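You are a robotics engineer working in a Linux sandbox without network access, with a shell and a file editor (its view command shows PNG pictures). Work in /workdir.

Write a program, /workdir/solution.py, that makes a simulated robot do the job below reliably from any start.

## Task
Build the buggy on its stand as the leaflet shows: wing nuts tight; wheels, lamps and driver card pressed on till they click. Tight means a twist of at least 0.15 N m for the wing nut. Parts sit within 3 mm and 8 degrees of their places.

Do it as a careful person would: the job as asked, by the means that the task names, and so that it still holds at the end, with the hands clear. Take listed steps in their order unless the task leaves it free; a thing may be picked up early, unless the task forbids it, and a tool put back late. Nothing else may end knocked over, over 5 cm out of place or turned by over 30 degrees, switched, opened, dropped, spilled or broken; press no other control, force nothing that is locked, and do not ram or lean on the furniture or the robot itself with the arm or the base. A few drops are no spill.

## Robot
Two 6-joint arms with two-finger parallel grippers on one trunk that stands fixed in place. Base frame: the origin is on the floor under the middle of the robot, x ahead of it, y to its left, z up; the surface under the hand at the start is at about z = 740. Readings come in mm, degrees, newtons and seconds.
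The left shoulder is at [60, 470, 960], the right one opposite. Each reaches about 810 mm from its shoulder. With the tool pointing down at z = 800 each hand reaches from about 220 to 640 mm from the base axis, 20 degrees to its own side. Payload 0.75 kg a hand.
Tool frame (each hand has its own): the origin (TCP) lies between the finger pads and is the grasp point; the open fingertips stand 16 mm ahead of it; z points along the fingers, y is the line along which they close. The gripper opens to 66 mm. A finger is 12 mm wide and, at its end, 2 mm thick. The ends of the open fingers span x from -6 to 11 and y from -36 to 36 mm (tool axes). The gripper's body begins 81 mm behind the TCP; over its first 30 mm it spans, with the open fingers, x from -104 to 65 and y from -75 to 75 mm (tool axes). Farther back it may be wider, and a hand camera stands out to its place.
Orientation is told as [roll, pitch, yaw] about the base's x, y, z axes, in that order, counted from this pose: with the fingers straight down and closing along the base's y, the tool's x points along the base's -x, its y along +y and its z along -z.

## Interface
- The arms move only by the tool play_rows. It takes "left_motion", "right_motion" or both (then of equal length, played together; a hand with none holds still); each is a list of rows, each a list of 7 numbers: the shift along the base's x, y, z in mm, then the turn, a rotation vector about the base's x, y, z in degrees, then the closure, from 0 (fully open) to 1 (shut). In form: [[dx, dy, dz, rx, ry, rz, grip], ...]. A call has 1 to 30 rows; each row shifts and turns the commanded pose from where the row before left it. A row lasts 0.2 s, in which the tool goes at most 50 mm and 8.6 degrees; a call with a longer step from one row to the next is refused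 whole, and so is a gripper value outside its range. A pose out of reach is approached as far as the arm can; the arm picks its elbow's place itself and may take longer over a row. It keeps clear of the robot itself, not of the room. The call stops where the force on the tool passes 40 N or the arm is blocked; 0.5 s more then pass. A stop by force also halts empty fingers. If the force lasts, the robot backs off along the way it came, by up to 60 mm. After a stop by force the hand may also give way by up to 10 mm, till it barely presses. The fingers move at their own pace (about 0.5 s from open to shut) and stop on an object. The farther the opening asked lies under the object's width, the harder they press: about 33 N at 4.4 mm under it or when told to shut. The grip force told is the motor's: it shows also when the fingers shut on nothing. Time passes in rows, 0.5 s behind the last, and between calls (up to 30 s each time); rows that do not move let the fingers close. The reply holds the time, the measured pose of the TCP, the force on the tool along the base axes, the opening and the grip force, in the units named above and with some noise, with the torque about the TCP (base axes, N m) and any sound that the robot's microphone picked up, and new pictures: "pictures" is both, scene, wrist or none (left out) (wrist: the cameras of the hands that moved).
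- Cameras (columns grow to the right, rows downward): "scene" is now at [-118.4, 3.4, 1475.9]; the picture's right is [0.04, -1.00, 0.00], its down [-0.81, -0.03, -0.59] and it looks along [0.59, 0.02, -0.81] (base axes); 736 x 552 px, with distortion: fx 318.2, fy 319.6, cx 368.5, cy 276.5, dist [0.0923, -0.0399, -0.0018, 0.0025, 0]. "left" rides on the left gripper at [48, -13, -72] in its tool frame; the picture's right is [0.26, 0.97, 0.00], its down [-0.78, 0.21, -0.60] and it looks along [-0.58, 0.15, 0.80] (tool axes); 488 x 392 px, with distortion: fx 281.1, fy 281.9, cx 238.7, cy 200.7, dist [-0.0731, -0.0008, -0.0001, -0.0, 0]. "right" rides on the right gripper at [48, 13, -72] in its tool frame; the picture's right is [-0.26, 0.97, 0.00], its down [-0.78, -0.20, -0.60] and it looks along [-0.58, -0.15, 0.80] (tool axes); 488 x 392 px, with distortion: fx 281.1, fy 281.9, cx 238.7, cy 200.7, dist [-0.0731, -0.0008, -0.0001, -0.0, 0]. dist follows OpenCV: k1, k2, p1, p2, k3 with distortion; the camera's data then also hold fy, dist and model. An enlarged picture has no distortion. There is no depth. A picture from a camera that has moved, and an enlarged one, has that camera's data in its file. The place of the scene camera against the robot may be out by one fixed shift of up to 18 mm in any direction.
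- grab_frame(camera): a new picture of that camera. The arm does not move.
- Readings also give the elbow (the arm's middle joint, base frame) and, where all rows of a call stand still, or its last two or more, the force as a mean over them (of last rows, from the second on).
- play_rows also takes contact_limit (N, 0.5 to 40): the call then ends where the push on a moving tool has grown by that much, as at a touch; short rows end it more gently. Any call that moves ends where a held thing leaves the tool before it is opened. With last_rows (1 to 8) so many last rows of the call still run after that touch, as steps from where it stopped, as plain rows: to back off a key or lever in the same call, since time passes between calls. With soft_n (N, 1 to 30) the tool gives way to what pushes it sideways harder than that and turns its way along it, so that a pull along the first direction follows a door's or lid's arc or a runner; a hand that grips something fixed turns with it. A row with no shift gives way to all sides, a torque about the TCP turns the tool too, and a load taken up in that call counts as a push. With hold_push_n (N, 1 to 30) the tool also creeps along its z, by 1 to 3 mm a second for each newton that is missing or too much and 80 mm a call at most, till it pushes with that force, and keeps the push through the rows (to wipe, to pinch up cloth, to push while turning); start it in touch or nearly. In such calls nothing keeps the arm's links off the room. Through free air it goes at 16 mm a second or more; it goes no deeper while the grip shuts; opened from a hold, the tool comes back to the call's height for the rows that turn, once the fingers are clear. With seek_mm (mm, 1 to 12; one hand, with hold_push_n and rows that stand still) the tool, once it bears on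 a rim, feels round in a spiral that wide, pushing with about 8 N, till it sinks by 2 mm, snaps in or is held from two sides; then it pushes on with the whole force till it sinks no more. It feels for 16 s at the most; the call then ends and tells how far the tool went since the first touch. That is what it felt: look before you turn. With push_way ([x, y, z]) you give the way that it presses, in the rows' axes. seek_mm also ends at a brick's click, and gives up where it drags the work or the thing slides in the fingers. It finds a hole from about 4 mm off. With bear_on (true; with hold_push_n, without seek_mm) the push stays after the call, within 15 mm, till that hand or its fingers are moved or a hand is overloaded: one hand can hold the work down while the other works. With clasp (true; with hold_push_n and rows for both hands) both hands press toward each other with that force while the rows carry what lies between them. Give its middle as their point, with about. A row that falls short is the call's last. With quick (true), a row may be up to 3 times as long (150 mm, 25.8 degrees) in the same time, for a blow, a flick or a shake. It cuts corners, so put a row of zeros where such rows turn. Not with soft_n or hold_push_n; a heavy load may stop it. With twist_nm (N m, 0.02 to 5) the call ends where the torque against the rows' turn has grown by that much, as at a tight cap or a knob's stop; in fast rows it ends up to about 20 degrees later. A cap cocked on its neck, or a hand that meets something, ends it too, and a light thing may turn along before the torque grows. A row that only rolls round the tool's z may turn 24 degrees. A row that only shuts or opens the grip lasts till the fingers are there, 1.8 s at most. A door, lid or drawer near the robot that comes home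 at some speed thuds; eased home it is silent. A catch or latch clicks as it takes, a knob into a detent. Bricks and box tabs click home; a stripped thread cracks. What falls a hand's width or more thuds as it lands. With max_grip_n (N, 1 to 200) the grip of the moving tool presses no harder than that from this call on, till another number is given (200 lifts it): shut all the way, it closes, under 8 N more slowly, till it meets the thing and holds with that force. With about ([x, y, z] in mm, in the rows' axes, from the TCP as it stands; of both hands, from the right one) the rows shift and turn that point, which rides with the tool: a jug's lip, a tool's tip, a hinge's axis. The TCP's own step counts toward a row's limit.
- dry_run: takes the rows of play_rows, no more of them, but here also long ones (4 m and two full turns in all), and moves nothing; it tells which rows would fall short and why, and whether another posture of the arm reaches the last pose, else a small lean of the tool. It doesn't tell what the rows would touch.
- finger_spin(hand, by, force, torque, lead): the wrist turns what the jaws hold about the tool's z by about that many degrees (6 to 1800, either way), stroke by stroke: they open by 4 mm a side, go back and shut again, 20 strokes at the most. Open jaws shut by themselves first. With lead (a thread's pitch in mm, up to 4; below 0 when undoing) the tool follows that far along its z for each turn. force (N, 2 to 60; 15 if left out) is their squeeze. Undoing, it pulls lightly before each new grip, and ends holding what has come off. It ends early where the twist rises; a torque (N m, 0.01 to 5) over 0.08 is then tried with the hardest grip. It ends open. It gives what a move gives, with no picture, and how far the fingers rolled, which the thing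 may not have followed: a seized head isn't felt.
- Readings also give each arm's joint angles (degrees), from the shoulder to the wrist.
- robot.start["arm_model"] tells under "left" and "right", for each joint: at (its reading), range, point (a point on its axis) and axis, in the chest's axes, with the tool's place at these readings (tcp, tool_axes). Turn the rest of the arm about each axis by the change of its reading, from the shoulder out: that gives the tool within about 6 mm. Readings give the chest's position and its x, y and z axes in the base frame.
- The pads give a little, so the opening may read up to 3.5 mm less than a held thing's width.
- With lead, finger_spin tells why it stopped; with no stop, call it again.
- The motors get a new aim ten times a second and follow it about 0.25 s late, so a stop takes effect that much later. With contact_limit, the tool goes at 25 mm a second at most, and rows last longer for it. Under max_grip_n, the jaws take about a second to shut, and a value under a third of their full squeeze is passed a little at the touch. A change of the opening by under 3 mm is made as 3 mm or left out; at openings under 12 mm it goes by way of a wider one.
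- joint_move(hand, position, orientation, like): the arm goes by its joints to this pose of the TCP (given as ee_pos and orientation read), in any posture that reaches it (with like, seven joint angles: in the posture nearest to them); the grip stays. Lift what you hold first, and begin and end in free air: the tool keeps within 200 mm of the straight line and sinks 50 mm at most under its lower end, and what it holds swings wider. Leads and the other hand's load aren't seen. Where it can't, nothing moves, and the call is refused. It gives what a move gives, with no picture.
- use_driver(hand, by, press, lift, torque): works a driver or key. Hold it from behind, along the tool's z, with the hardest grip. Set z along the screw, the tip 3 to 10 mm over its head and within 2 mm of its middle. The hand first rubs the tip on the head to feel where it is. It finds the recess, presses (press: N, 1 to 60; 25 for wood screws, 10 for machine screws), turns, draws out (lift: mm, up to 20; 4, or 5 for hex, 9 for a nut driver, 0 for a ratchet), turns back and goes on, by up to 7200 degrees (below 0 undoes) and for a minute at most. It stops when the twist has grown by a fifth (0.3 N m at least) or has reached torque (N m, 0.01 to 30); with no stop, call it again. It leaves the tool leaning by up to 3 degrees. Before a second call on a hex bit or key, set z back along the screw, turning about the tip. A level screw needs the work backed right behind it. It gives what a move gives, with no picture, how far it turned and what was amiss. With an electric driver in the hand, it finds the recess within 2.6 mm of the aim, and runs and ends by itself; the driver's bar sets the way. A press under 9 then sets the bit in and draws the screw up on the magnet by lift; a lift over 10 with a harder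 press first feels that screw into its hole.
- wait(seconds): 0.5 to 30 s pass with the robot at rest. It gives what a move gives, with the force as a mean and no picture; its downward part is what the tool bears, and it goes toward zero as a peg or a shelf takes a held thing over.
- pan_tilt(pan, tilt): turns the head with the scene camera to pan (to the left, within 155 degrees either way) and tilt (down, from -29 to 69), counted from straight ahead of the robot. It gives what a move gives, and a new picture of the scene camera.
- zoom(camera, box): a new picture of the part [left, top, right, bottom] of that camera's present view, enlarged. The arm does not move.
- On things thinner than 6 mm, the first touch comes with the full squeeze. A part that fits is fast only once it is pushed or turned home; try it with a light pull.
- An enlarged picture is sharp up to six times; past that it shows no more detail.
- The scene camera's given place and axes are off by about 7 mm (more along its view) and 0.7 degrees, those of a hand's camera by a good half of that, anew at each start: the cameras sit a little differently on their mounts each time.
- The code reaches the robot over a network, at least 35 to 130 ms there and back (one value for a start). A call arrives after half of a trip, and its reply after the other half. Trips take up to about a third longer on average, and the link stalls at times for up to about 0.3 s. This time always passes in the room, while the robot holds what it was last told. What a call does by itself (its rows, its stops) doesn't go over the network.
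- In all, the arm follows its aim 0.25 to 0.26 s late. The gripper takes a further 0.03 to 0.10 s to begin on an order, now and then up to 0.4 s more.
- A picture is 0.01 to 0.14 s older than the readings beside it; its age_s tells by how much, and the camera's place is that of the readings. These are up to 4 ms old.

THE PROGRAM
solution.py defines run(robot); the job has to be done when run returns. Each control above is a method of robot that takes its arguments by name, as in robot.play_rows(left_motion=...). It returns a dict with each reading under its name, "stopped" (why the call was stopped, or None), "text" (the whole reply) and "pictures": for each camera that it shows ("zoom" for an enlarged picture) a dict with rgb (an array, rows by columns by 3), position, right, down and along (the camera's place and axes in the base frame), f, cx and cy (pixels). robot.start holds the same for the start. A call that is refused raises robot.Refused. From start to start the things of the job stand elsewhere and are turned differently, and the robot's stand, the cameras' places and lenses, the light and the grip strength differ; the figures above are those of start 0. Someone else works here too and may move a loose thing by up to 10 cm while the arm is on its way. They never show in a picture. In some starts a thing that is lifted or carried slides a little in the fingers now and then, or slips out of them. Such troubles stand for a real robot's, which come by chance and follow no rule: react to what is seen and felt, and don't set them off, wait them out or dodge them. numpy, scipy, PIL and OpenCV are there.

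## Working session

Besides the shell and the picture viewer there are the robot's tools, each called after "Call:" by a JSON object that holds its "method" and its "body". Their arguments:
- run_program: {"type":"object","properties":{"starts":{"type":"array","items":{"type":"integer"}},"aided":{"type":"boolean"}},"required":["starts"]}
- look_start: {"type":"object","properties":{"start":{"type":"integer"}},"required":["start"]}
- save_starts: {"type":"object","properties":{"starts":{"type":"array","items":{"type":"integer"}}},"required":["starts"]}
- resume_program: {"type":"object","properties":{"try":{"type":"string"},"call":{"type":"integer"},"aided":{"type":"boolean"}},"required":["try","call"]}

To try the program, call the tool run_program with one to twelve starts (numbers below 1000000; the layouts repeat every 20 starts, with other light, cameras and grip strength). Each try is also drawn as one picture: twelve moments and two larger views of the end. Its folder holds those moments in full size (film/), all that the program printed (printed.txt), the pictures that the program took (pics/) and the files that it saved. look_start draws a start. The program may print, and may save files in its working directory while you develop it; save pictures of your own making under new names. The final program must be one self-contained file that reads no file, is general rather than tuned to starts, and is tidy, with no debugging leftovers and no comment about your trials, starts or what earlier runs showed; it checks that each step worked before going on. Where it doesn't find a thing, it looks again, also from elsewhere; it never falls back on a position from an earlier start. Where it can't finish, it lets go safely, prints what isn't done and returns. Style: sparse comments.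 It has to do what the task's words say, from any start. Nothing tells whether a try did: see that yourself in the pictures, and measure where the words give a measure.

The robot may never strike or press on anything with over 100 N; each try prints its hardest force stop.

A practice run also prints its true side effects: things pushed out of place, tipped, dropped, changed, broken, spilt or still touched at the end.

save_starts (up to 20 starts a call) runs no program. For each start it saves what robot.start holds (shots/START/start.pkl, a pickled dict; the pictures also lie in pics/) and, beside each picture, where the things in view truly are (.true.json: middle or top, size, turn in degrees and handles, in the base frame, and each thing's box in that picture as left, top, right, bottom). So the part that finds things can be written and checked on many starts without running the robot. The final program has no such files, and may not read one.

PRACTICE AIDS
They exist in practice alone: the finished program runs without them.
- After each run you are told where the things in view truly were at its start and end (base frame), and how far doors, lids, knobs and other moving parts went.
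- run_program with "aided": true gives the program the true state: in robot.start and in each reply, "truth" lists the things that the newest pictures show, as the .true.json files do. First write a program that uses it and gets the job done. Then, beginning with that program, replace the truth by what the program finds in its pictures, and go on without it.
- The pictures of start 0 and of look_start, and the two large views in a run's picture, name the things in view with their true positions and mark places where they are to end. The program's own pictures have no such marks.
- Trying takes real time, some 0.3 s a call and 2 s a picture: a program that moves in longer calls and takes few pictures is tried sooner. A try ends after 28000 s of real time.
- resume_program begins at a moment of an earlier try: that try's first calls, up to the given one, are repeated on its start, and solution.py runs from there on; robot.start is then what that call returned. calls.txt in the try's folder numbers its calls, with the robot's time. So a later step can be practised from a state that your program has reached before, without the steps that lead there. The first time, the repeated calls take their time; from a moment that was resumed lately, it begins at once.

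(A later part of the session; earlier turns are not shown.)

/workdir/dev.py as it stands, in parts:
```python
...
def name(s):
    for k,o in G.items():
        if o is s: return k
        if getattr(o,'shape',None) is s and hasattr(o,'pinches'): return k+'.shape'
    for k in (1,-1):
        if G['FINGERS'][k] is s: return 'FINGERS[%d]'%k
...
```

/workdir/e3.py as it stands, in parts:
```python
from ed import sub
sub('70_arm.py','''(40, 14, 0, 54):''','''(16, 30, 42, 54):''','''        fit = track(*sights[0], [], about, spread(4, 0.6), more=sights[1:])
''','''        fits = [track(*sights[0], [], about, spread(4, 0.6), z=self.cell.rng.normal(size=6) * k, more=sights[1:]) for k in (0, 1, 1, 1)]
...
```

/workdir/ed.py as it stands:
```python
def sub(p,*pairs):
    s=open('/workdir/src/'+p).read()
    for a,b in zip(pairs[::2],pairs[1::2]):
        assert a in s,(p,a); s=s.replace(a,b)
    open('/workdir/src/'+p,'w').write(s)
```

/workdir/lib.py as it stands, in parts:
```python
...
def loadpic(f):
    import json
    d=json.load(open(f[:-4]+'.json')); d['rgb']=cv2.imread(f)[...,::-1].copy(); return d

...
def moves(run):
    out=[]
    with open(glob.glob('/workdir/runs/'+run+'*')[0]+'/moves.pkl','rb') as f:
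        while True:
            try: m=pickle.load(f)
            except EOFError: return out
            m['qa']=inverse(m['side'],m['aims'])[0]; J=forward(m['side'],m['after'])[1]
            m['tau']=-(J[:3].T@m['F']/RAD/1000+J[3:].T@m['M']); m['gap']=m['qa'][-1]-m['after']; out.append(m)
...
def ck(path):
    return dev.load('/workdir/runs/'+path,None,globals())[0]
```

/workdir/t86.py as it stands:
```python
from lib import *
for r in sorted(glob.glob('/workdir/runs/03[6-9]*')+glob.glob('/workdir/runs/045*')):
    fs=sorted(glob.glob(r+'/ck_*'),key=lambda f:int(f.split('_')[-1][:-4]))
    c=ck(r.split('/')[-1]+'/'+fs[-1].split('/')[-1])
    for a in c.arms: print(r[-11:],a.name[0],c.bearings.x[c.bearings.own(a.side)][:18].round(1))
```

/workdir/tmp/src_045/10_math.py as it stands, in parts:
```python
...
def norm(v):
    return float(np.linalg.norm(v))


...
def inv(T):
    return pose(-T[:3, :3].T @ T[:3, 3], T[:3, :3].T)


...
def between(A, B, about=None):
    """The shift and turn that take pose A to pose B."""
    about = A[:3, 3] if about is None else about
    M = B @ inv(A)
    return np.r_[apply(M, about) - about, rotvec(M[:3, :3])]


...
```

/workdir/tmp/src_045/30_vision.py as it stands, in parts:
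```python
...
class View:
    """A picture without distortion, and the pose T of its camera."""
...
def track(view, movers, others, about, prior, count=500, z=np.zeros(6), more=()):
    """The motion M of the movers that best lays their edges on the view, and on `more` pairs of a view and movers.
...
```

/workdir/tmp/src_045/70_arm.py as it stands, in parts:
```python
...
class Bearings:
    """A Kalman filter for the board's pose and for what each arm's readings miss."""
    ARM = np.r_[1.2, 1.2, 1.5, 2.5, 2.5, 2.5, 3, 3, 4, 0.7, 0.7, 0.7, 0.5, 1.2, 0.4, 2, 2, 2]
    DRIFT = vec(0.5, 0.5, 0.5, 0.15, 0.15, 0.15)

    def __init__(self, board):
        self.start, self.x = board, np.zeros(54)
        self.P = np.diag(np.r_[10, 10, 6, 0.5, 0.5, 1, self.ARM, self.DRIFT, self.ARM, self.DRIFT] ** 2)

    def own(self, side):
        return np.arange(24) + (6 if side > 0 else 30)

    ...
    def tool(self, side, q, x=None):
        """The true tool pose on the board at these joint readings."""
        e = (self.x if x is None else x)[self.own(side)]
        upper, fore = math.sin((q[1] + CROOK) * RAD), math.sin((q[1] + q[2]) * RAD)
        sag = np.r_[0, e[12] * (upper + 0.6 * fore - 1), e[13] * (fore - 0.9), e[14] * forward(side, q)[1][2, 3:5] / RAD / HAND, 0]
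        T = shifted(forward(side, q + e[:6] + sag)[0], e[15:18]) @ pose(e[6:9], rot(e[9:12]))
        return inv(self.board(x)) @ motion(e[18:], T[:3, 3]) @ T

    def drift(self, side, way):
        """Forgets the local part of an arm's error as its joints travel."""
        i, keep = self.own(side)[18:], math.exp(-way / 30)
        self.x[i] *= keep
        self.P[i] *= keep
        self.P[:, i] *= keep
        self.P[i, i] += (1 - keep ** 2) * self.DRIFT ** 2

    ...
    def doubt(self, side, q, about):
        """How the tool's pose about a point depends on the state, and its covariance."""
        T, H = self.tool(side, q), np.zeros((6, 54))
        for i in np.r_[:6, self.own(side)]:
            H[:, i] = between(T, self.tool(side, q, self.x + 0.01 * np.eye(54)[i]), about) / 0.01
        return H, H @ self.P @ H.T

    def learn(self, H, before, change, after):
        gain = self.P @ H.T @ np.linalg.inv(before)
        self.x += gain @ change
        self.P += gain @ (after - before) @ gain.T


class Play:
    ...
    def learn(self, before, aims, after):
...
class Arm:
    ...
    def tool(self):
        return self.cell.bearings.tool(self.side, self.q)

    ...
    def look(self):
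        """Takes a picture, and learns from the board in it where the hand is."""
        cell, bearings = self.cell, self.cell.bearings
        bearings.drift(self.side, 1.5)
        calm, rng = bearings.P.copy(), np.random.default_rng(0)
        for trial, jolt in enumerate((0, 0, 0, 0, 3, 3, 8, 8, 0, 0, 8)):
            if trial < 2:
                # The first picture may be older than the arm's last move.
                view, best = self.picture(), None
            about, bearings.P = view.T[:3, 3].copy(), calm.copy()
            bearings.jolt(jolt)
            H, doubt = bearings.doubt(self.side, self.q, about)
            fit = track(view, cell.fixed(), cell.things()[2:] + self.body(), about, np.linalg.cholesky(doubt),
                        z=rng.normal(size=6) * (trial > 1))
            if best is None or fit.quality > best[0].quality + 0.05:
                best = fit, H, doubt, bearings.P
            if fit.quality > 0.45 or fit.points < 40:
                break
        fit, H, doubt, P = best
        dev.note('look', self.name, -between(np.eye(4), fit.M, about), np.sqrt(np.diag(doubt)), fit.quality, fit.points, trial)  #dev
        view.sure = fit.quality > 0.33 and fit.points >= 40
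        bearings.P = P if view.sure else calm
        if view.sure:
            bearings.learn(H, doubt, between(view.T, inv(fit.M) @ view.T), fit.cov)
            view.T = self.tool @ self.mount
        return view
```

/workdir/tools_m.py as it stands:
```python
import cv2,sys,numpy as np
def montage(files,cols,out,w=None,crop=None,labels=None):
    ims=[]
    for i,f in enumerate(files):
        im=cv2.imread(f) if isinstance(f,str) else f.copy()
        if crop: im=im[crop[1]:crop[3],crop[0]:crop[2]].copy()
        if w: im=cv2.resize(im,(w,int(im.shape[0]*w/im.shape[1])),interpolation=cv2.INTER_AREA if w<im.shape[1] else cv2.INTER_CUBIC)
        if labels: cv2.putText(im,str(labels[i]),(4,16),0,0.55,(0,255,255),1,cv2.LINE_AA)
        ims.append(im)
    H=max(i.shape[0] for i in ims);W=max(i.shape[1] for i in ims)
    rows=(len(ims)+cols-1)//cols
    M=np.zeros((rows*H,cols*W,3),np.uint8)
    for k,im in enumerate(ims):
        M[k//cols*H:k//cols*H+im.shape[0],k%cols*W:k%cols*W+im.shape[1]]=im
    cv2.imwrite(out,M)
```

```bash
cd /workdir; awk '$1>=47 && $1<=52' runs/045_start50/log.txt | cut -c1-200; ./r - <<'EOF'
from lib import *
for n in (31,87):
    c=ck('045_start50/ck_%d.pkl'%n)
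    print(c.bearings.x[:6].round(1))
    for a in c.arms: print(a.name[0],c.bearings.x[c.bearings.own(a.side)][:18].round(1), np.sqrt(np.diag(c.bearings.P))[c.bearings.own(a.side)][:18].round(1))
for m in moves('045_start50'):
    if 24<m['n']<92 and m['side']>0: print(m['n'],m['after'].round(0))
EOF
./r t86.py
```

```text
47 73s look right [-0.2 0.1 0.2 0.1 -0.1 -0.0] [0.5 0.5 0.4 0.2 0.2 0.1] 0.53 201.39 0
47 73s part lamp [-1.1 -2.4 0.0 0.0 0.0 0.5] 0.90 78.03 0 True 1.20
47 73s leg bumper left 0.00 True lean 0.98 open 34.00 [0.0 0.0 1.0]
50 82s look left [0.7 9.7 -0.2 -0.7 1.0 0.1] [4.8 4.1 2.5 0.9 0.9 0.4] 0.56 182.83 0
50 82s part bumper [0.5 2.1 0.0 0.0 -0.0 -0.2] 0.45 144.01 0 True 0.75
50 82s part bumper [0.5 1.9 0.0 0.0 -0.0 -0.2] 0.45 143.24 0.03 True 0.75
50 82s part bumper [0.5 4.9 0.0 0.0 -0.0 -0.2] 0.46 142.62 0.03 True 0.76
50 82s part bumper [0.4 6.1 0.0 0.0 -0.0 -0.2] 0.46 143.48 0.03 True 0.76
50 82s part bumper [0.5 2.0 0.0 0.0 -0.0 -0.2] 0.45 144.41 0.03 True 0.75
50 82s part bumper [0.6 -5.3 0.0 0.0 -0.0 -0.1] 0.42 137.35 0.03 True 0.72
50 82s part bumper [0.7 -6.9 0.0 0.0 -0.0 -0.1] 0.42 133.50 0.03 True 0.70
50 82s part bumper [0.4 2.6 1.1 1.0 -0.9 -0.1] 0.45 144.64 0.03 True 0.75
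50 82s part bumper [0.4 2.6 1.1 1.0 -0.9 -0.1] 0.45 144.64 0.03 True 0.75
50 82s part bumper [0.2 20.5 0.4 3.4 -0.5 179.7] 0.87 133.86 0.03 True 1.17
50 82s part bumper [0.2 20.5 0.4 3.4 -0.5 179.7] 0.87 133.86 0.03 True 1.17
52 85s look left [0.3 0.0 -0.3 0.0 0.0 0.1] [0.5 0.6 0.6 0.2 0.2 0.1] 0.68 216.55 0
52 85s part bumper [-0.1 0.2 -0.0 -0.1 -0.0 0.0] 0.72 198.88 0 True 1.02
[ 7.6 -5.5 -2.1 -0.2  0.6 -0.7]
l [-1.7  0.1 -0.2  1.5 -0.1 -0.4  7.4 -5.4 -1.4  0.3  0.7  0.   0.  -0.  -0.  -0.  -0.4  0.2] [0.6 0.8 1.1 0.9 1.2 1.3 2.6 2.6 3.7 0.6 0.6 0.7 0.5 1.2 0.4 2.  2.  2. ]
r [ 0.4  0.3 -0.  -1.6 -0.9  3.1  0.3  1.1  0.2  0.6 -0.6  0.2  0.  -0.  -0.  -0.3  0.6  0. ] [0.5 0.8 1.1 0.7 1.  1.1 2.8 2.8 3.4 0.6 0.6 0.7 0.5 1.2 0.4 2.  2.  2. ]
[-59.7   0.3  -7.6  -0.4  -0.1   2.5]
l [-1.8  0.5  0.3  1.6 -0.5  0.3 10.6 -7.4  1.8  0.2 -0.4 -0.5 -0.9 -0.6  0.1  0.5 -0.3  1.1] [0.3 0.4 0.4 0.2 0.2 0.7 0.7 0.8 1.8 0.1 0.1 0.7 0.3 0.4 0.3 1.9 1.8 1.9]
r [ 0.7  0.5 -0.2 -2.7 -0.4  2.2  0.1  0.3  4.3 -0.2 -0.4  0.2 -0.1  0.1  0.1 -0.8  0.5 -0.3] [0.3 0.5 0.6 0.2 0.3 0.8 0.4 0.3 2.3 0.1 0.1 0.7 0.4 0.5 0.3 1.9 1.8 1.9]
29 [56. 31. 72. -2. 64. 51.]
32 [ -5. -16. 113.   0.  83.  -5.]
49 [ 51.  23. 112.  -0.  46. -41.]
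51 [ 52.  27. 111.  -1.  43. -39.]
53 [ 52.  28. 111.  -1.  42. -39.]
54 [ 52.  28. 111.  -2.  41. -39.]
55 [ 52.  28. 111.  -1.  42. -39.]
56 [ 52.  24. 111.  -1.  46. -39.]
58 [ 48.  28. 105.  -2.  48. -42.]
60 [ 48.  31. 105.  -0.  45. -44.]
61 [ 48.  31. 105.  -0.  45. -44.]
62 [ 48.  28. 105.  -0.  49. -44.]
64 [ 66.  45.  74. -26.  55.  78.]
66 [ 64.  49.  71. -26.  53.  76.]
68 [ 64.  50.  70. -26.  53.  75.]
69 [ 64.  50.  70. -26.  53.  75.]
70 [ 64.  50.  70. -26.  53.  75.]
71 [ 68.  45.  80. -29.  50.  84.]
72 [ 71.  45.  80. -29.  52.  87.]
73 [ 71.  45.  80. -29.  52.  87.]
74 [ 71.  45.  80. -29.  52.  87.]
75 [ 73.  42.  82. -29.  54.  89.]
76 [ -4. -16. 113.   0.  83.  -4.]
81 [53. 26. 78. 11. 67. 36.]
84 [ -5. -17. 113.   0.  84.  -5.]
89 [  41.   25.  110.  -33.   31. -113.]
036_start21 l [ 0.3  1.3 -0.8  0.4 -1.  -1.  -0.1 -0.1 -0.5  0.3 -0.5  0.2 -0.  -0.3  0.1 -1.   0.1  3.8]
036_start21 r [ 1.1  0.6 -0.4 -4.6  0.6  2.7  0.1  0.3  0.4 -0.2 -0.5  0.4  0.1 -0.3  0.2  0.6  0.8 -2.8]
036_start26 l [-0.8  0.4 -0.2  3.4 -1.5 -0.5 -0.3 -0.3 -0.4  0.3 -0.5 -0.1 -0.  -0.4  0.1  0.1  2.6  1.2]
036_start26 r [ 0.1  0.2  0.3 -1.1 -0.9 -1.  -0.1  0.2 -0.3 -0.2 -0.5 -0.1  0.1 -0.4  0.1  0.6 -2.1 -0.1]
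036_start33 l [-0.2  0.4 -0.7  1.8 -1.5 -1.4 -0.1 -0.2  0.3  0.3 -0.5  0.1 -0.1 -0.2 -0.1  0.   0.6  1.3]
036_start33 r [-0.2  0.   0.1 -1.1 -0.5  1.1  0.1 -0.  -1.  -0.2 -0.5  0.1  0.1 -0.4  0.1 -0.4 -0.6 -0.1]
036_start38 l [ 0.   0.5 -0.6  0.1  2.4 -0.5 -0.3 -0.3  0.3  0.2 -0.4  0.  -0.  -0.5 -0.1 -0.4  2.1  1.9]
036_start38 r [-0.3  0.  -0.   1.2  1.4 -3.3  0.3 -0.2 -0.3 -0.2 -0.5 -0.1  0.1 -0.7  0.1  0.3 -1.9 -0.6]
037_start22 l [-0.3 -0.1 -0.4  1.2 -1.2  1.1 -0.3  0.2  1.   0.3 -0.4 -0.1 -0.2 -0.2 -0.1  0.6  1.5  1.5]
037_start22 r [-0.1 -0.1 -0.2  0.3 -1.7  0.5  0.1  0.1 -0.7 -0.1 -0.5  0.   0.  -0.1  0.2 -0.3 -2.  -0.8]
037_start24 l [-0.6  0.  -0.3  0.  -0.7 -2.9  0.2  0.3  1.5  0.3 -0.4  0.1 -0.1 -0.3  0.2  0.4 -0.2  2. ]
037_start24 r [ 1.3  0.3 -1.  -2.5 -2.5  0.6  0.3 -0.  -0.7 -0.2 -0.4  0.  -0.1 -0.1  0.1  0.5  0.2 -1.2]
037_start28 l [ 0.2  0.2 -0.3 -1.4  0.3 -2.2 -0.2  0.   0.1  0.4 -0.5  0.2  0.2 -0.5 -0.2  0.4 -1.1  1. ]
037_start28 r [ 1.4  0.3 -0.4 -3.8 -1.5 -2.9  0.1  0.2 -0.1 -0.2 -0.4 -0.2 -0.  -0.4 -0.2 -0.3  1.3  0. ]
037_start58 l [-0.   0.5 -0.4 -0.   2.2 -0.6 -0.2  0.4  2.6  0.2 -0.4 -0.1 -0.1 -0.3 -0.   0.1  1.7  2.1]
037_start58 r [-0.5  0.3 -0.2  1.3  1.4 -3.2 -0.   0.1 -0.1 -0.2 -0.5 -0.3  0.1 -0.8  0.1  0.1 -1.6 -2.2]
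038_start40 l [-0.3  1.3 -1.4  4.  -0.5  1.8 -0.2 -0.1  0.4  0.3 -0.5 -0.1 -0.2 -0.3  0.2  1.3  1.   4.2]
038_start40 r [ 1.3  0.3  0.  -7.1  1.6 -2.6 -0.3  0.2  0.7 -0.2 -0.5 -0.4 -0.1 -0.3  0.3 -1.3 -0.2 -3.7]
038_start42 l [-0.5 -0.1 -0.5  1.2 -1.1  1.2 -0.4  0.1  0.3  0.2 -0.4 -0.1 -0.2 -0.2  0.  -0.1  2.3  0.6]
038_start42 r [-0.1  0.2 -0.5  0.3 -1.8  0.2  0.4  0.2 -0.9 -0.2 -0.5  0.1 -0.2 -0.   0.2  0.2 -1.9 -0.6]
038_start51 l [ 1.  -0.1 -0.7 -2.  -1.8 -1.2 -0.4 -0.5 -1.   0.4 -0.6  0.1 -0.  -0.4  0.3 -0.7  1.6 -2.8]
038_start51 r [-1.3 -0.4 -0.4  3.  -0.  -1.3  0.3  0.3  0.1 -0.2 -0.5 -0.1  0.2 -0.6  0.1  0.1 -2.   1.1]
038_start78 l [ 0.   0.1 -0.4  0.1  2.4 -0.7 -0.3 -0.  -0.4  0.3 -0.4 -0.1 -0.1 -0.4 -0.1  1.   1.6 -0.5]
038_start78 r [-0.5  0.3 -0.4  1.1  1.5 -3.3 -0.1  0.7 -0.4 -0.2 -0.5 -0.2  0.1 -1.3 -0.1 -1.  -2.6 -0.1]
039_start43 l [ 1.3  0.1 -0.5 -2.  -3.  -2.8 -0.1  0.1 -0.5  0.2 -0.5  0.3 -0.  -0.2 -0.  -0.9 -0.1  3.2]
039_start43 r [-0.6 -0.1 -0.7 -0.6  2.1  1.   2.2  3.9 -7.6  0.4 -0.5  0.1  0.2 -0.4  0.1  0.6  0.7 -2.4]
039_start44 l [-0.4 -0.3 -0.3  0.2 -0.7 -2.7 -0.3 -0.1 -0.1  0.3 -0.5  0.2  0.  -0.5  0.1  0.7 -0.  -1.9]
039_start44 r [ 1.3  0.4 -1.1 -2.6 -2.3  0.6 -0.2  0.3 -0.5 -0.2 -0.4  0.1  0.1 -0.6 -0.  -1.8 -0.2  0.4]
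039_start45 l [-0.4  0.1 -0.2  0.8  2.9  0.8 -0.4 -0.2 -1.2  0.2 -0.5 -0.2 -0.  -0.4  0.2  1.3  1.2 -2. ]
039_start45 r [ 1.   0.7 -0.6 -2.2  1.1 -2.5  0.2  0.5 -0.1 -0.3 -0.5 -0.4 -0.1 -0.4  0.  -1.2 -0.7  2.2]
039_start48 l [ 0.1 -0.3  0.1 -1.2  0.1 -2.4  0.2 -0.1 -0.7  0.2 -0.6  0.2  0.2 -0.3 -0.   0.4 -1.5 -0.7]
039_start48 r [ 1.5 -0.3  0.2 -4.  -1.5 -2.8  0.   1.  -0.2 -0.2 -0.6 -0.1  0.3 -0.4 -0.3 -0.2  2.2  0.9]
045_start50 l [-0.8  1.5 -1.4  1.8  0.3  0.9  6.1 -8.1  1.1  0.3 -0.6 -0.1 -0.4 -0.  -0.2  0.9  5.6  1.9]
045_start50 r [ 1.   0.4  0.2 -2.8 -0.8  3.1 -0.7  0.5 -0.2 -0.1 -0.4  0.3  0.  -0.9 -0.  -1.1 -5.1 -1.3]
045_start52 l [ 0.2  0.4 -0.7  0.4 -0.7 -3.4 -0.2 -0.2 -0.1  0.2 -0.4  0.3 -0.  -0.4  0.  -0.   1.3  2. ]
045_start52 r [-0.3  0.1 -0.3  0.1  0.4  0.7 -0.2  0.2 -0.8 -0.2 -0.5  0.1  0.1 -0.5  0.1 -0.4 -1.9 -0.6]
045_start54 l [ 1.  -0.1  0.1 -4.   0.6  1.2  0.  -0.5  0.3  0.3 -0.5 -0.1  0.1 -0.2  0.1  0.1  0.3 -6.2]
045_start54 r [-0.1  1.3 -1.3  0.8  1.7  1.1 -0.3  0.2 -0.4 -0.1 -0.4  0.2 -0.2 -0.4 -0.1  0.2 -0.1  6.4]
045_start63 l [ 1.3  0.2 -0.5 -1.8 -2.9 -2.7 -0.1  0.1 -0.1  0.2 -0.6  0.3  0.1 -0.7 -0.1 -1.   0.4  1.4]
045_start63 r [-0.6  0.6 -1.3 -0.5  2.  -0.3  0.2 -0.1  1.2  0.2 -0.5 -0.   0.1 -0.5  0.1 -0.  -0.2 -0.6]
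```

```bash
cd /workdir; cat > t88.py <<'EOF'
# replay the looks of a run offline with the present filter:  RUN upto
from lib import *
run=sys.argv[1]; upto=int(sys.argv[2])
d=glob.glob('/workdir/runs/'+run+'*')[0]
f=sorted(glob.glob(d+'/ck_*'),key=lambda f:int(f.split('_')[-1][:-4]))[0]
c=ck(d.split('/')[-1]+'/'+os.path.basename(f)); c.bearings=Bearings(c.bearings.start); B=c.bearings
fs=sorted(glob.glob(d+'/pics/*_zoom.png'),key=lambda f:int(os.path.basename(f).split('_')[0]))
ns=[int(l.split()[0]) for l in open(d+'/calls.txt') if l.split()[-1]=='zoom'][-len(fs):]
pic=dict(zip(ns,fs)); M=moves(run)
for a in c.arms: a.q=None
for l in open(d+'/log.txt'):
    w=l.split()
    if len(w)>3 and w[2]=='look' and int(w[0])<=upto:
        n=int(w[0]); a=c.arms[w[3]=='right']; dev.N=n
        for m in M:
            if m['n']<=n and not m.get('used'):
                m['used']=1; b=c.arms[m['side']<0]
                if b.q is not None: B.drift(b.side,norm((m['after']-b.q)*(1,1,1,1,1,.3)))
                b.q=m['after']
        a.picture=lambda: View(loadpic(pic[n]),a.tool@a.mount)
        a.look(); print('     ',B.x[:6].round(1),B.x[B.own(a.side)].round(1))
EOF
./r t88.py 045_start50 52
```

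```text
26 0s look right [-10.4 9.8 -3.0 -1.1 -1.9 -2.2] [15.3 14.3 15.5 3.0 3.0 3.0] 0.61 388.46 0
      [ 7.4 -4.5  0.4  0.1  0.2  0.6] [ 0.5  0.   0.1 -1.9 -0.9  2.1  0.6  0.4  0.4  0.2 -0.3  0.2  0.   0.  -0.  -0.3  0.2 -0.  -0.   0.  -0.  -0.  -0.  -0. ]
27 0s look right [-0.1 -0.0 -0.0 -0.0 0.0 -0.0] [0.7 0.5 0.5 0.1 0.2 0.1] 0.62 386.66 0
      [ 8.5 -5.3  0.4  0.2  0.3  0.5] [ 0.3  0.1  0.1 -1.5 -0.9  1.8  0.5  0.2 -0.3  0.4 -0.5  0.1  0.   0.  -0.  -0.3  0.2 -0.  -0.  -0.  -0.  -0.  -0.  -0. ]
30 0s look left [2.2 -3.9 4.9 -0.5 1.5 2.6] [13.4 11.6 15.2 3.1 2.8 3.0] 0.62 393.02 0
      [ 7.5 -3.9 -0.5  0.2  0.2  0.3] [-0.4 -0.1 -0.3  1.1  0.6  1.8 -0.3 -0.4 -0.3 -0.1  0.1 -0.1 -0.  -0.  -0.   0.1 -0.2  0.1  0.  -0.   0.   0.   0.   0. ]
31 0s look left [0.4 -0.6 0.2 -0.3 -0.1 0.0] [0.6 0.6 0.5 0.1 0.1 0.1] 0.61 393.95 0
      [ 7.6 -5.5 -2.1 -0.2  0.6 -0.7] [-1.7  0.1 -0.2  1.5 -0.1 -0.4  7.4 -5.4 -1.4  0.3  0.7  0.   0.  -0.  -0.  -0.  -0.4  0.2  0.1 -0.3  0.1 -0.1 -0.1  0. ]
34 0s look right [0.3 4.7 3.4 -1.2 0.9 0.4] [4.9 5.1 2.1 0.9 0.9 0.4] 0.60 201.02 0
      [ 8.8 -7.7 -3.8 -0.1  0.3 -0.4] [ 0.6  0.6  0.  -2.4 -0.6  3.  -0.9 -0.1 -1.7 -0.4 -0.6  0.2  0.1  0.   0.1 -0.4  1.   0.2 -0.   0.   0.1 -0.   0.   0.1]
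36 0s look right [-0.2 0.5 -0.4 -0.0 -0.0 0.1] [0.7 0.7 0.7 0.2 0.2 0.1] 0.63 180.32 0
      [ 9.8 -8.3 -2.6 -0.3  0.2 -0.4] [ 0.6  0.6 -0.3 -2.7 -0.3  3.1 -0.7  0.5 -1.5 -0.5 -0.6  0.3  0.1  0.1  0.1 -0.5  1.   0.1 -0.1  0.1 -0.  -0.   0.   0. ]
41 0s look right [0.2 0.1 0.3 -0.1 0.1 0.0] [0.5 0.5 0.5 0.1 0.2 0.1] 0.53 191.73 0
      [10.  -8.2 -2.9 -0.3  0.2 -0.4] [ 0.6  0.6 -0.4 -2.7 -0.3  3.1 -0.6  0.5 -1.5 -0.5 -0.6  0.3  0.1  0.   0.1 -0.5  1.   0.1 -0.   0.1  0.1 -0.   0.   0.1]
43 0s look right [-0.0 -0.5 0.4 0.4 0.5 -0.0] [1.6 2.2 0.8 0.3 0.4 0.2] 0.37 229.26 10
      [11.  -7.8 -3.3 -0.2  0.1 -0.1] [ 0.4  0.5 -0.2 -2.5 -0.6  2.6 -0.2  0.1 -0.1 -0.4 -0.4  0.2  0.  -0.   0.  -0.5  1.1  0.2 -0.  -0.  -0.   0.1  0.1  0. ]
47 0s look right [-0.1 0.1 0.2 0.1 -0.0 0.0] [0.6 0.5 0.4 0.2 0.2 0.1] 0.44 239.85 10
      [11.  -7.8 -3.1 -0.2  0.1 -0.2] [ 0.4  0.5 -0.2 -2.6 -0.6  2.7 -0.2  0.1 -0.3 -0.4 -0.4  0.2 -0.  -0.   0.  -0.5  1.   0.2  0.   0.   0.1  0.1  0.1  0. ]
50 0s look left [1.1 9.9 -0.0 -0.6 1.0 0.2] [4.8 4.1 2.5 0.9 0.9 0.4] 0.51 205.21 0
      [ 7.1 -5.8 -4.3 -0.2  0.1  0.4] [-2.   0.2  0.2  1.7 -0.3  0.  11.7 -9.  -0.6  0.2 -0.2 -0.  -0.1 -0.9  0.   0.5 -0.4  0.6  0.   0.2 -0.  -0.   0.  -0. ]
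52 0s look left [0.3 0.1 -0.4 -0.0 0.0 0.1] [0.5 0.5 0.6 0.1 0.2 0.1] 0.59 234.11 0
      [ 7.3 -7.6 -4.4 -0.3  0.2  0.3] [-2.1  0.4 -0.3  1.9  0.  -0.3 11.7 -9.3  0.3  0.2 -0.2 -0.1  0.  -1.   0.   0.4 -0.2  0.4  0.1  0.2 -0.1 -0.   0.   0. ]
```

```bash
cd /workdir; cat src/10_math.py | sed -n 1,77p; cat > e1.py <<'EOF'
from ed import sub
sub('70_arm.py',
"""    ARM = np.r_[1.2, 1.2, 1.5, 2.5, 2.5, 2.5, 3, 3, 4, 0.7, 0.7, 0.7, 0.5, 1.2, 0.4, 2, 2, 2]
""",
"""    # Offsets of the joints, shift and tilt of the tool, sag, shift of the shoulder.
    ARM = np.r_[1.2, 0.9, 1.0, 3, 2.2, 2.5, 0.7, 0.7, 1.5, 0.45, 0.6, 0.5, 0.4, 0.7, 0.3, 2, 2, 2]
""",
"""    def learn(self, H, before, change, after):
        gain = self.P @ H.T @ np.linalg.inv(before)
        self.x += gain @ change
        self.P += gain @ (after - before) @ gain.T
""",
"""    def learn(self, side, q, about, T, after):
        \"\"\"Takes in that the tool is at T, with the covariance `after` about a point.\"\"\"
        start = self.x
        for _ in range(3):
            H, before = self.doubt(side, q, about)
            gain = self.P @ H.T @ np.linalg.inv(before)
            last, self.x = self.x, start + gain @ (between(self.tool(side, q), T, about) + H @ (self.x - start))
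            if abs(self.x - last).max() < 0.1:
                break
        self.P += gain @ (after - before) @ gain.T
""",
"""            H, doubt = bearings.doubt(self.side, self.q, about)
            fit = track(""",
"""            doubt = bearings.doubt(self.side, self.q, about)[1]
            fit = track(""",
"""                best = fit, H, doubt, bearings.P
""","""                best = fit, doubt, bearings.P
""",
"""        fit, H, doubt, P = best
""","""        fit, doubt, P = best
""",
"""            bearings.learn(H, doubt, between(view.T, inv(fit.M) @ view.T), fit.cov)
""",
"""            bearings.learn(self.side, self.q, about, inv(fit.M) @ self.tool, fit.cov)
""")
EOF
PYTHONPATH=. python e1.py; ./r t88.py 045_start50 65
```

```text
import math

import cv2
import numpy as np
from scipy.optimize import linprog, nnls
from scipy.spatial.transform import Rotation

X, Y, Z = np.eye(3)
RAD = math.pi / 180
DOWN = np.diag([-1.0, 1.0, -1.0])


def vec(*a):
    return np.array(a, float)


def norm(v):
    return float(np.linalg.norm(v))


def unit(v):
    return v / max(norm(v), 1e-12)


def rot(v):
    return cv2.Rodrigues(np.asarray(v, float) * RAD)[0]


def rotvec(R):
    v = vec(R[2, 1] - R[1, 2], R[0, 2] - R[2, 0], R[1, 0] - R[0, 1])
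    a = math.atan2(norm(v), R[0, 0] + R[1, 1] + R[2, 2] - 1)
    return unit(v) * a / RAD if a < 3 else Rotation.from_matrix(R).as_rotvec(degrees=True)


def angle(a, b):
    return math.degrees(math.acos(min(1.0, max(-1.0, float(unit(a) @ unit(b))))))


def pose(p=(0, 0, 0), R=None):
    T = np.eye(4)
    T[:3, 3] = p
    if R is not None:
        T[:3, :3] = R
    return T


def inv(T):
    return pose(-T[:3, :3].T @ T[:3, 3], T[:3, :3].T)


def apply(T, P):
    return np.asarray(P, float) @ T[:3, :3].T + T[:3, 3]


def shifted(T, d):
    return pose(T[:3, 3] + d, T[:3, :3])


def motion(d, about):
    """Rigid motion by shift d[:3] and turn d[3:] about a point."""
    R = rot(d[3:])
    return pose(about + d[:3] - R @ about, R)


def between(A, B, about=None):
    """The shift and turn that take pose A to pose B."""
    about = A[:3, 3] if about is None else about
    M = B @ inv(A)
    return np.r_[apply(M, about) - about, rotvec(M[:3, :3])]


def spread(shift, turn, R=np.eye(3)):
    """Square root of a pose covariance, from deviations along the axes of R."""
    L = np.zeros((6, 6))
    L[:3, :3] = R * (np.ones(3) * shift)
    L[3:, 3:] = R * (np.ones(3) * turn)
    return L
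26 0s look right [-10.4 9.8 -3.0 -1.1 -1.9 -2.2] [14.9 13.9 12.2 2.8 3.0 3.0] 0.61 388.66 0
      [ 8.  -4.9  0.5  0.1  0.2  0.6] [ 0.6  0.   0.  -2.1 -0.8  2.2  0.   0.   0.1  0.1 -0.2  0.1  0.   0.  -0.  -0.3  0.2 -0.1 -0.   0.  -0.  -0.  -0.  -0. ]
27 0s look right [-0.1 0.0 -0.0 0.0 -0.0 -0.0] [0.7 0.5 0.5 0.1 0.2 0.1] 0.62 386.82 0
      [ 8.  -4.9  0.5  0.1  0.2  0.6] [ 0.6  0.   0.  -2.1 -0.8  2.2  0.   0.   0.1  0.1 -0.2  0.1  0.   0.  -0.  -0.3  0.2 -0.1 -0.   0.  -0.  -0.  -0.  -0. ]
30 0s look left [1.4 -3.5 4.8 -0.6 1.5 2.8] [13.1 10.5 11.4 2.8 3.0 3.0] 0.62 392.43 0
      [ 7.2 -3.8 -0.6  0.1  0.2  0.4] [-0.3 -0.1 -0.2  1.1  0.5  1.9 -0.  -0.  -0.1 -0.1  0.  -0.1 -0.  -0.  -0.   0.1 -0.2  0.2  0.  -0.   0.   0.   0.   0. ]
31 0s look left [0.3 -0.6 -0.0 -0.2 -0.2 -0.0] [0.6 0.6 0.5 0.1 0.1 0.1] 0.58 395.89 0
      [ 7.5 -3.8 -0.6  0.1  0.1  0.4] [-0.3 -0.1 -0.2  0.9  0.3  2.1 -0.  -0.   0.1 -0.   0.1 -0.1 -0.  -0.  -0.   0.1 -0.1  0.2  0.2 -0.3  0.1 -0.1 -0.1 -0. ]
34 0s look right [0.9 0.6 1.3 -0.4 0.7 0.2] [2.4 3.0 1.7 0.7 0.8 0.4] 0.62 200.21 0
      [ 7.5 -5.  -1.3  0.1 -0.1  0.5] [ 0.8  0.2  0.1 -2.6 -0.7  2.6  0.1 -0.   0.  -0.4 -0.5  0.1 -0.  -0.   0.  -0.3  0.5  0.   0.   0.   0.  -0.   0.   0. ]
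36 0s look right [0.1 0.4 -0.3 -0.0 0.0 0.0] [0.6 0.6 0.6 0.2 0.2 0.1] 0.63 176.95 0
      [ 7.7 -5.7 -0.4 -0.1 -0.1  0.4] [ 0.9  0.1 -0.  -2.8 -0.4  2.8  0.   0.2  0.3 -0.4 -0.5  0.1 -0.  -0.   0.1 -0.3  0.4 -0.1  0.   0.1 -0.1 -0.   0.   0. ]
41 0s look right [0.1 0.1 0.3 -0.1 0.1 0.0] [0.5 0.5 0.5 0.1 0.2 0.1] 0.53 191.73 0
      [ 7.8 -5.6 -0.6 -0.  -0.1  0.4] [ 0.9  0.1 -0.1 -2.8 -0.4  2.8  0.   0.2  0.2 -0.4 -0.5  0.1  0.   0.   0.  -0.3  0.4 -0.1 -0.   0.1  0.  -0.   0.   0. ]
43 0s look right [0.9 -0.8 0.3 0.2 0.4 0.0] [1.1 1.2 0.7 0.3 0.3 0.2] 0.40 219.03 10
      [ 7.9 -5.1 -0.6  0.  -0.1  0.5] [ 0.7  0.1  0.  -2.5 -0.6  2.5 -0.1  0.1  0.5 -0.3 -0.3  0.1 -0.   0.   0.1 -0.3  0.4 -0.1  0.1 -0.2 -0.   0.   0.1  0.1]
47 0s look right [-0.2 0.1 0.1 0.1 -0.1 -0.0] [0.6 0.5 0.4 0.2 0.2 0.1] 0.43 231.15 10
      [ 8.2 -5.1 -0.4  0.  -0.2  0.4] [ 0.8  0.1 -0.  -2.6 -0.6  2.7 -0.1  0.1  0.4 -0.3 -0.3  0.1 -0.  -0.   0.  -0.3  0.4 -0.1  0.1  0.   0.1  0.   0.   0. ]
50 0s look left [-1.6 1.0 1.0 -0.2 0.9 0.3] [2.7 2.3 1.9 0.7 0.7 0.3] 0.56 193.05 0
      [ 8.8 -5.  -2.4 -0.1 -0.1  0.2] [-0.5  0.1  0.   1.3  0.1  1.6 -0.1 -0.2  0.1  0.2 -0.4 -0.1 -0.  -0.3  0.  -0.  -0.8  0.5 -0.1  0.   0.   0.   0.   0. ]
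52 0s look left [0.3 0.2 -0.2 0.1 0.1 0.2] [0.5 0.5 0.5 0.1 0.2 0.1] 0.64 223.00 0
      [ 8.9 -6.5 -3.2 -0.3  0.   0.1] [-0.6  0.3 -0.4  1.6  0.3  1.3 -0.1 -0.2  0.3  0.2 -0.4 -0.1  0.  -0.5  0.1 -0.1 -0.9  0.2  0.1  0.1 -0.1  0.   0.   0.1]
57 0s look left [-0.2 -0.1 0.2 -0.0 -0.0 -0.1] [0.5 0.4 0.5 0.1 0.2 0.1] 0.49 193.01 0
      [ 9.1 -6.7 -3.3 -0.3  0.   0.1] [-0.6  0.3 -0.4  1.6  0.3  1.2 -0.1 -0.2  0.4  0.2 -0.4 -0.   0.1 -0.5  0.1 -0.1 -0.9  0.2 -0.   0.   0.1  0.   0.   0. ]
59 0s look left [0.2 0.1 0.1 -0.0 0.1 0.2] [0.5 0.6 0.5 0.1 0.2 0.1] 0.39 211.80 10
      [ 9.3 -7.1 -3.5 -0.3  0.   0. ] [-0.7  0.4 -0.5  1.6  0.3  1.2 -0.1 -0.3  0.4  0.2 -0.4 -0.   0.  -0.5  0.1 -0.1 -0.9  0.2  0.1  0.   0.   0.   0.   0.1]
63 0s look left [0.2 -0.1 0.3 -0.0 0.1 -0.0] [0.5 0.4 0.5 0.1 0.1 0.1] 0.48 213.24 0
      [ 9.2 -7.  -3.5 -0.3  0.   0. ] [-0.7  0.4 -0.5  1.7  0.4  1.2 -0.1 -0.3  0.4  0.3 -0.4 -0.   0.1 -0.5  0.1 -0.1 -0.9  0.1  0.1 -0.   0.2 -0.   0.   0.1]
65 0s look left [-0.3 0.5 -1.0 0.2 0.1 0.1] [1.1 1.0 1.0 0.3 0.3 0.2] 0.66 258.90 0
      [ 9.6 -8.3 -4.1 -0.4  0.1 -0. ] [-0.7  0.6 -0.8  1.9  0.4  1.  -0.2 -0.1  0.2  0.2 -0.5 -0.   0.2 -0.6  0.  -0.1 -0.8  0.1 -0.1  0.2 -0.2  0.   0.   0.1]
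```

```bash
cd /workdir; for r in 045_start52:420 045_start54:100 045_start63:204 039_start45:200 039_start48:60; do echo == $r; ./r t88.py ${r%:*} ${r#*:} 2>&1 | grep look | python -c "
import sys,re,numpy as np
Z=[]
for l in sys.stdin:
    a,b=[np.array(x.split(),float) for x in re.findall(r'\[(.*?)\]',l)]
    z=abs(a)/(b+.05); Z.append(z)
    if z.max()>2.3 or b[0]>2: print(l.strip())
print(np.sqrt((np.array(Z)**2).mean(0)).round(2),len(Z))
"; done
```

```text
== 045_start52:420
26 0s look right [-8.4 -15.9 13.0 0.0 -0.2 -1.4] [15.4 13.4 12.2 2.8 3.0 3.0] 0.61 168.34 0
30 0s look left [-1.7 -1.2 12.0 -1.7 -0.4 -3.9] [12.9 10.0 11.0 2.8 3.0 3.0] 0.62 257.51 0
33 0s look left [-2.6 2.1 -1.2 0.5 1.4 0.1] [5.6 3.5 3.0 0.9 1.1 0.6] 0.74 320.64 0
59 0s look right [1.9 -3.2 -0.2 -0.2 0.5 -0.3] [4.1 3.3 2.0 0.8 1.0 0.8] 0.69 396.41 0
[0.61 0.67 0.62 0.41 0.61 0.43] 97
== 045_start54:100
26 0s look right [8.6 4.3 5.1 1.0 2.1 -1.5] [14.3 14.3 12.4 2.7 3.0 3.0] 0.64 387.31 0
30 0s look left [-2.0 -0.5 -6.8 3.8 -3.0 -0.8] [12.8 11.3 11.8 2.9 3.0 2.9] 0.57 332.54 0
34 0s look right [1.4 2.5 2.7 -0.0 -0.2 -0.2] [2.1 3.0 2.0 0.5 0.6 0.5] 0.65 283.51 0
36 0s look right [-1.0 0.2 -2.0 -0.1 0.7 0.3] [3.1 1.9 2.3 0.4 0.4 0.2] 0.85 428.83 0
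71 0s look left [2.3 1.1 1.3 0.4 0.7 0.3] [2.6 2.1 1.6 0.8 0.9 0.3] 0.61 161.85 0
[0.7  0.54 0.75 0.75 0.6  0.55] 24
== 045_start63:204
26 0s look right [-17.2 -2.0 6.7 -0.9 0.8 0.8] [14.8 14.2 12.8 2.8 3.1 3.0] 0.68 377.25 0
30 0s look left [-13.8 -2.6 6.5 -0.9 -4.0 -3.2] [12.0 11.6 11.6 2.9 2.9 3.0] 0.65 229.72 0
33 0s look left [-4.6 -0.3 0.5 -0.2 0.4 -0.4] [2.2 2.6 1.5 0.5 0.5 0.3] 0.43 253.27 10
68 0s look left [6.8 -0.1 -0.9 -0.2 0.0 -1.8] [3.1 3.9 0.9 0.2 0.2 0.6] 0.21 380.71 10
69 0s look left [6.7 -0.1 -0.8 -0.2 0.0 -1.8] [3.1 3.9 0.9 0.2 0.2 0.6] 0.22 374.74 10
72 0s look right [4.1 -1.1 -1.4 -0.4 -0.2 -1.7] [1.4 1.4 1.5 0.4 0.4 0.4] 0.23 361.35 10
73 0s look right [4.6 -0.6 -1.5 -0.4 -0.3 -2.0] [1.4 1.4 1.5 0.4 0.4 0.4] 0.27 371.10 10
76 0s look left [-4.8 -7.8 -0.9 -0.2 0.2 -1.7] [1.6 1.0 1.4 0.2 0.3 0.2] 0.52 344.07 3
85 0s look left [9.7 -3.7 -0.4 -0.0 -0.1 -0.9] [8.1 8.0 0.6 0.2 0.2 1.6] 0.19 356.08 10
87 0s look left [10.2 -3.6 -0.1 0.0 -0.1 -1.0] [8.1 8.0 0.6 0.2 0.2 1.6] 0.18 345.62 10
97 0s look left [9.8 -3.3 -0.2 -0.1 -0.1 -1.0] [8.1 8.0 0.6 0.2 0.2 1.6] 0.19 350.39 10
100 0s look left [9.8 -3.8 -0.2 0.0 -0.2 -1.0] [8.1 8.0 0.7 0.2 0.2 1.6] 0.18 337.75 10
102 0s look left [9.8 -4.1 -0.3 0.0 -0.1 -1.0] [8.1 8.0 0.7 0.2 0.2 1.6] 0.17 335.38 10
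105 0s look left [10.0 -3.5 0.4 -0.2 -0.0 -1.0] [3.1 3.1 0.6 0.2 0.2 0.6] 0.21 362.96 10
108 0s look right [4.4 -6.8 -1.2 -0.4 -0.1 -3.1] [3.7 2.9 1.9 0.8 0.9 0.7] 0.53 407.98 0
116 0s look right [4.9 0.2 4.8 0.0 -1.3 -0.8] [3.4 3.2 1.6 0.2 0.3 0.6] 0.20 357.67 10
118 0s look right [5.4 -1.6 4.7 0.3 -0.8 -0.0] [3.4 3.2 1.5 0.2 0.3 0.6] 0.16 353.55 10
122 0s look right [5.2 -2.5 4.4 0.6 -0.8 0.3] [8.2 8.1 1.6 0.2 0.3 1.6] 0.16 354.76 10
124 0s look right [5.3 -2.3 4.8 0.5 -0.7 0.4] [8.2 8.1 1.6 0.2 0.3 1.6] 0.15 358.58 10
126 0s look right [5.1 -0.0 4.5 0.2 -1.1 -0.8] [8.2 8.1 1.6 0.2 0.3 1.6] 0.17 337.49 10
129 0s look right [-13.2 -1.2 3.7 0.1 -0.9 -1.0] [3.4 3.2 1.6 0.2 0.3 0.6] 0.20 358.01 10
132 0s look left [15.6 -0.6 -0.3 -0.1 -0.1 -1.4] [10.0 9.3 0.7 0.2 0.2 1.6] 0.40 367.09 10
152 0s look left [-1.6 -3.5 0.2 0.3 -0.1 0.1] [1.1 1.0 0.6 0.2 0.2 0.2] 0.26 378.18 10
161 0s look left [-3.6 -1.6 0.5 -0.3 0.3 -0.1] [1.1 0.8 0.6 0.2 0.2 0.2] 0.20 387.51 10
164 0s look right [15.0 -4.0 -1.1 -0.2 -0.5 0.3] [9.9 9.5 1.0 0.3 0.3 1.6] 0.46 355.60 10
[1.57 1.37 1.13 0.73 1.14 1.74] 48
== 039_start45:200
10 0s look right [-4.1 14.1 -0.2 -2.7 -1.8 3.1] [16.5 13.1 14.2 2.9 3.1 2.8] 0.60 368.69 0
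14 0s look left [1.6 5.4 1.2 1.9 2.9 1.0] [12.4 10.2 11.0 2.8 2.9 3.0] 0.58 401.99 0
17 0s look left [-1.6 0.7 -0.2 -0.1 0.1 0.1] [2.7 2.8 2.0 0.5 0.5 0.6] 0.61 269.45 0
34 0s look left [8.1 -3.7 0.2 -0.0 0.0 -1.3] [3.1 3.5 0.8 0.2 0.2 0.6] 0.25 418.96 10
35 0s look left [9.4 -4.3 0.3 -0.2 0.1 -1.3] [3.1 3.5 0.8 0.2 0.2 0.6] 0.26 409.73 10
38 0s look right [4.5 -4.1 -1.6 0.5 -0.3 -1.2] [1.5 1.1 1.5 0.9 0.5 0.5] 0.30 427.06 10
39 0s look right [4.4 -4.1 -1.6 0.5 -0.3 -1.2] [1.5 1.1 1.5 0.9 0.5 0.5] 0.30 429.80 10
42 0s look left [15.5 -5.7 -0.5 -0.1 -0.1 -1.3] [10.3 8.2 1.6 0.3 0.4 1.6] 0.49 392.40 6
69 0s look right [-1.4 -1.8 -4.5 0.3 0.0 0.4] [4.2 2.4 1.8 0.6 0.5 0.4] 0.51 378.80 0
96 0s look left [17.1 -2.5 -0.8 0.5 -0.1 0.1] [8.3 9.6 0.9 0.3 0.4 1.6] 0.32 396.71 10
[0.96 1.02 0.76 0.61 0.53 0.66] 62
== 039_start48:60
10 0s look right [-0.6 18.7 -3.9 -1.6 -5.0 4.2] [14.4 14.3 12.6 2.7 3.1 3.0] 0.59 376.18 0
14 0s look left [2.4 1.9 4.0 1.9 -1.5 -2.8] [12.9 11.2 11.9 2.9 3.0 2.9] 0.62 311.36 0
17 0s look left [-2.1 3.3 2.6 -0.2 -0.1 0.2] [5.0 2.2 2.8 0.4 0.4 0.4] 0.49 394.83 0
48 0s look left [-2.8 -2.3 0.3 -0.1 -0.1 -3.4] [8.2 10.0 0.7 0.2 0.2 1.6] 0.13 398.77 10
49 0s look left [-2.5 -2.3 0.3 -0.1 -0.0 -3.4] [8.2 10.0 0.7 0.2 0.2 1.6] 0.13 394.48 10
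52 0s look right [11.7 2.9 -0.0 0.1 -0.2 -3.4] [8.1 11.1 1.4 0.4 0.4 1.6] 0.22 360.69 10
53 0s look right [11.7 3.0 -0.0 0.1 -0.2 -3.4] [8.1 11.1 1.4 0.4 0.4 1.6] 0.22 359.55 10
56 0s look left [9.0 10.6 -0.2 -0.1 0.0 -3.3] [4.2 3.2 0.7 0.3 0.3 0.6] 0.48 368.30 4
[0.8  0.98 0.58 0.38 0.65 1.66] 17
```

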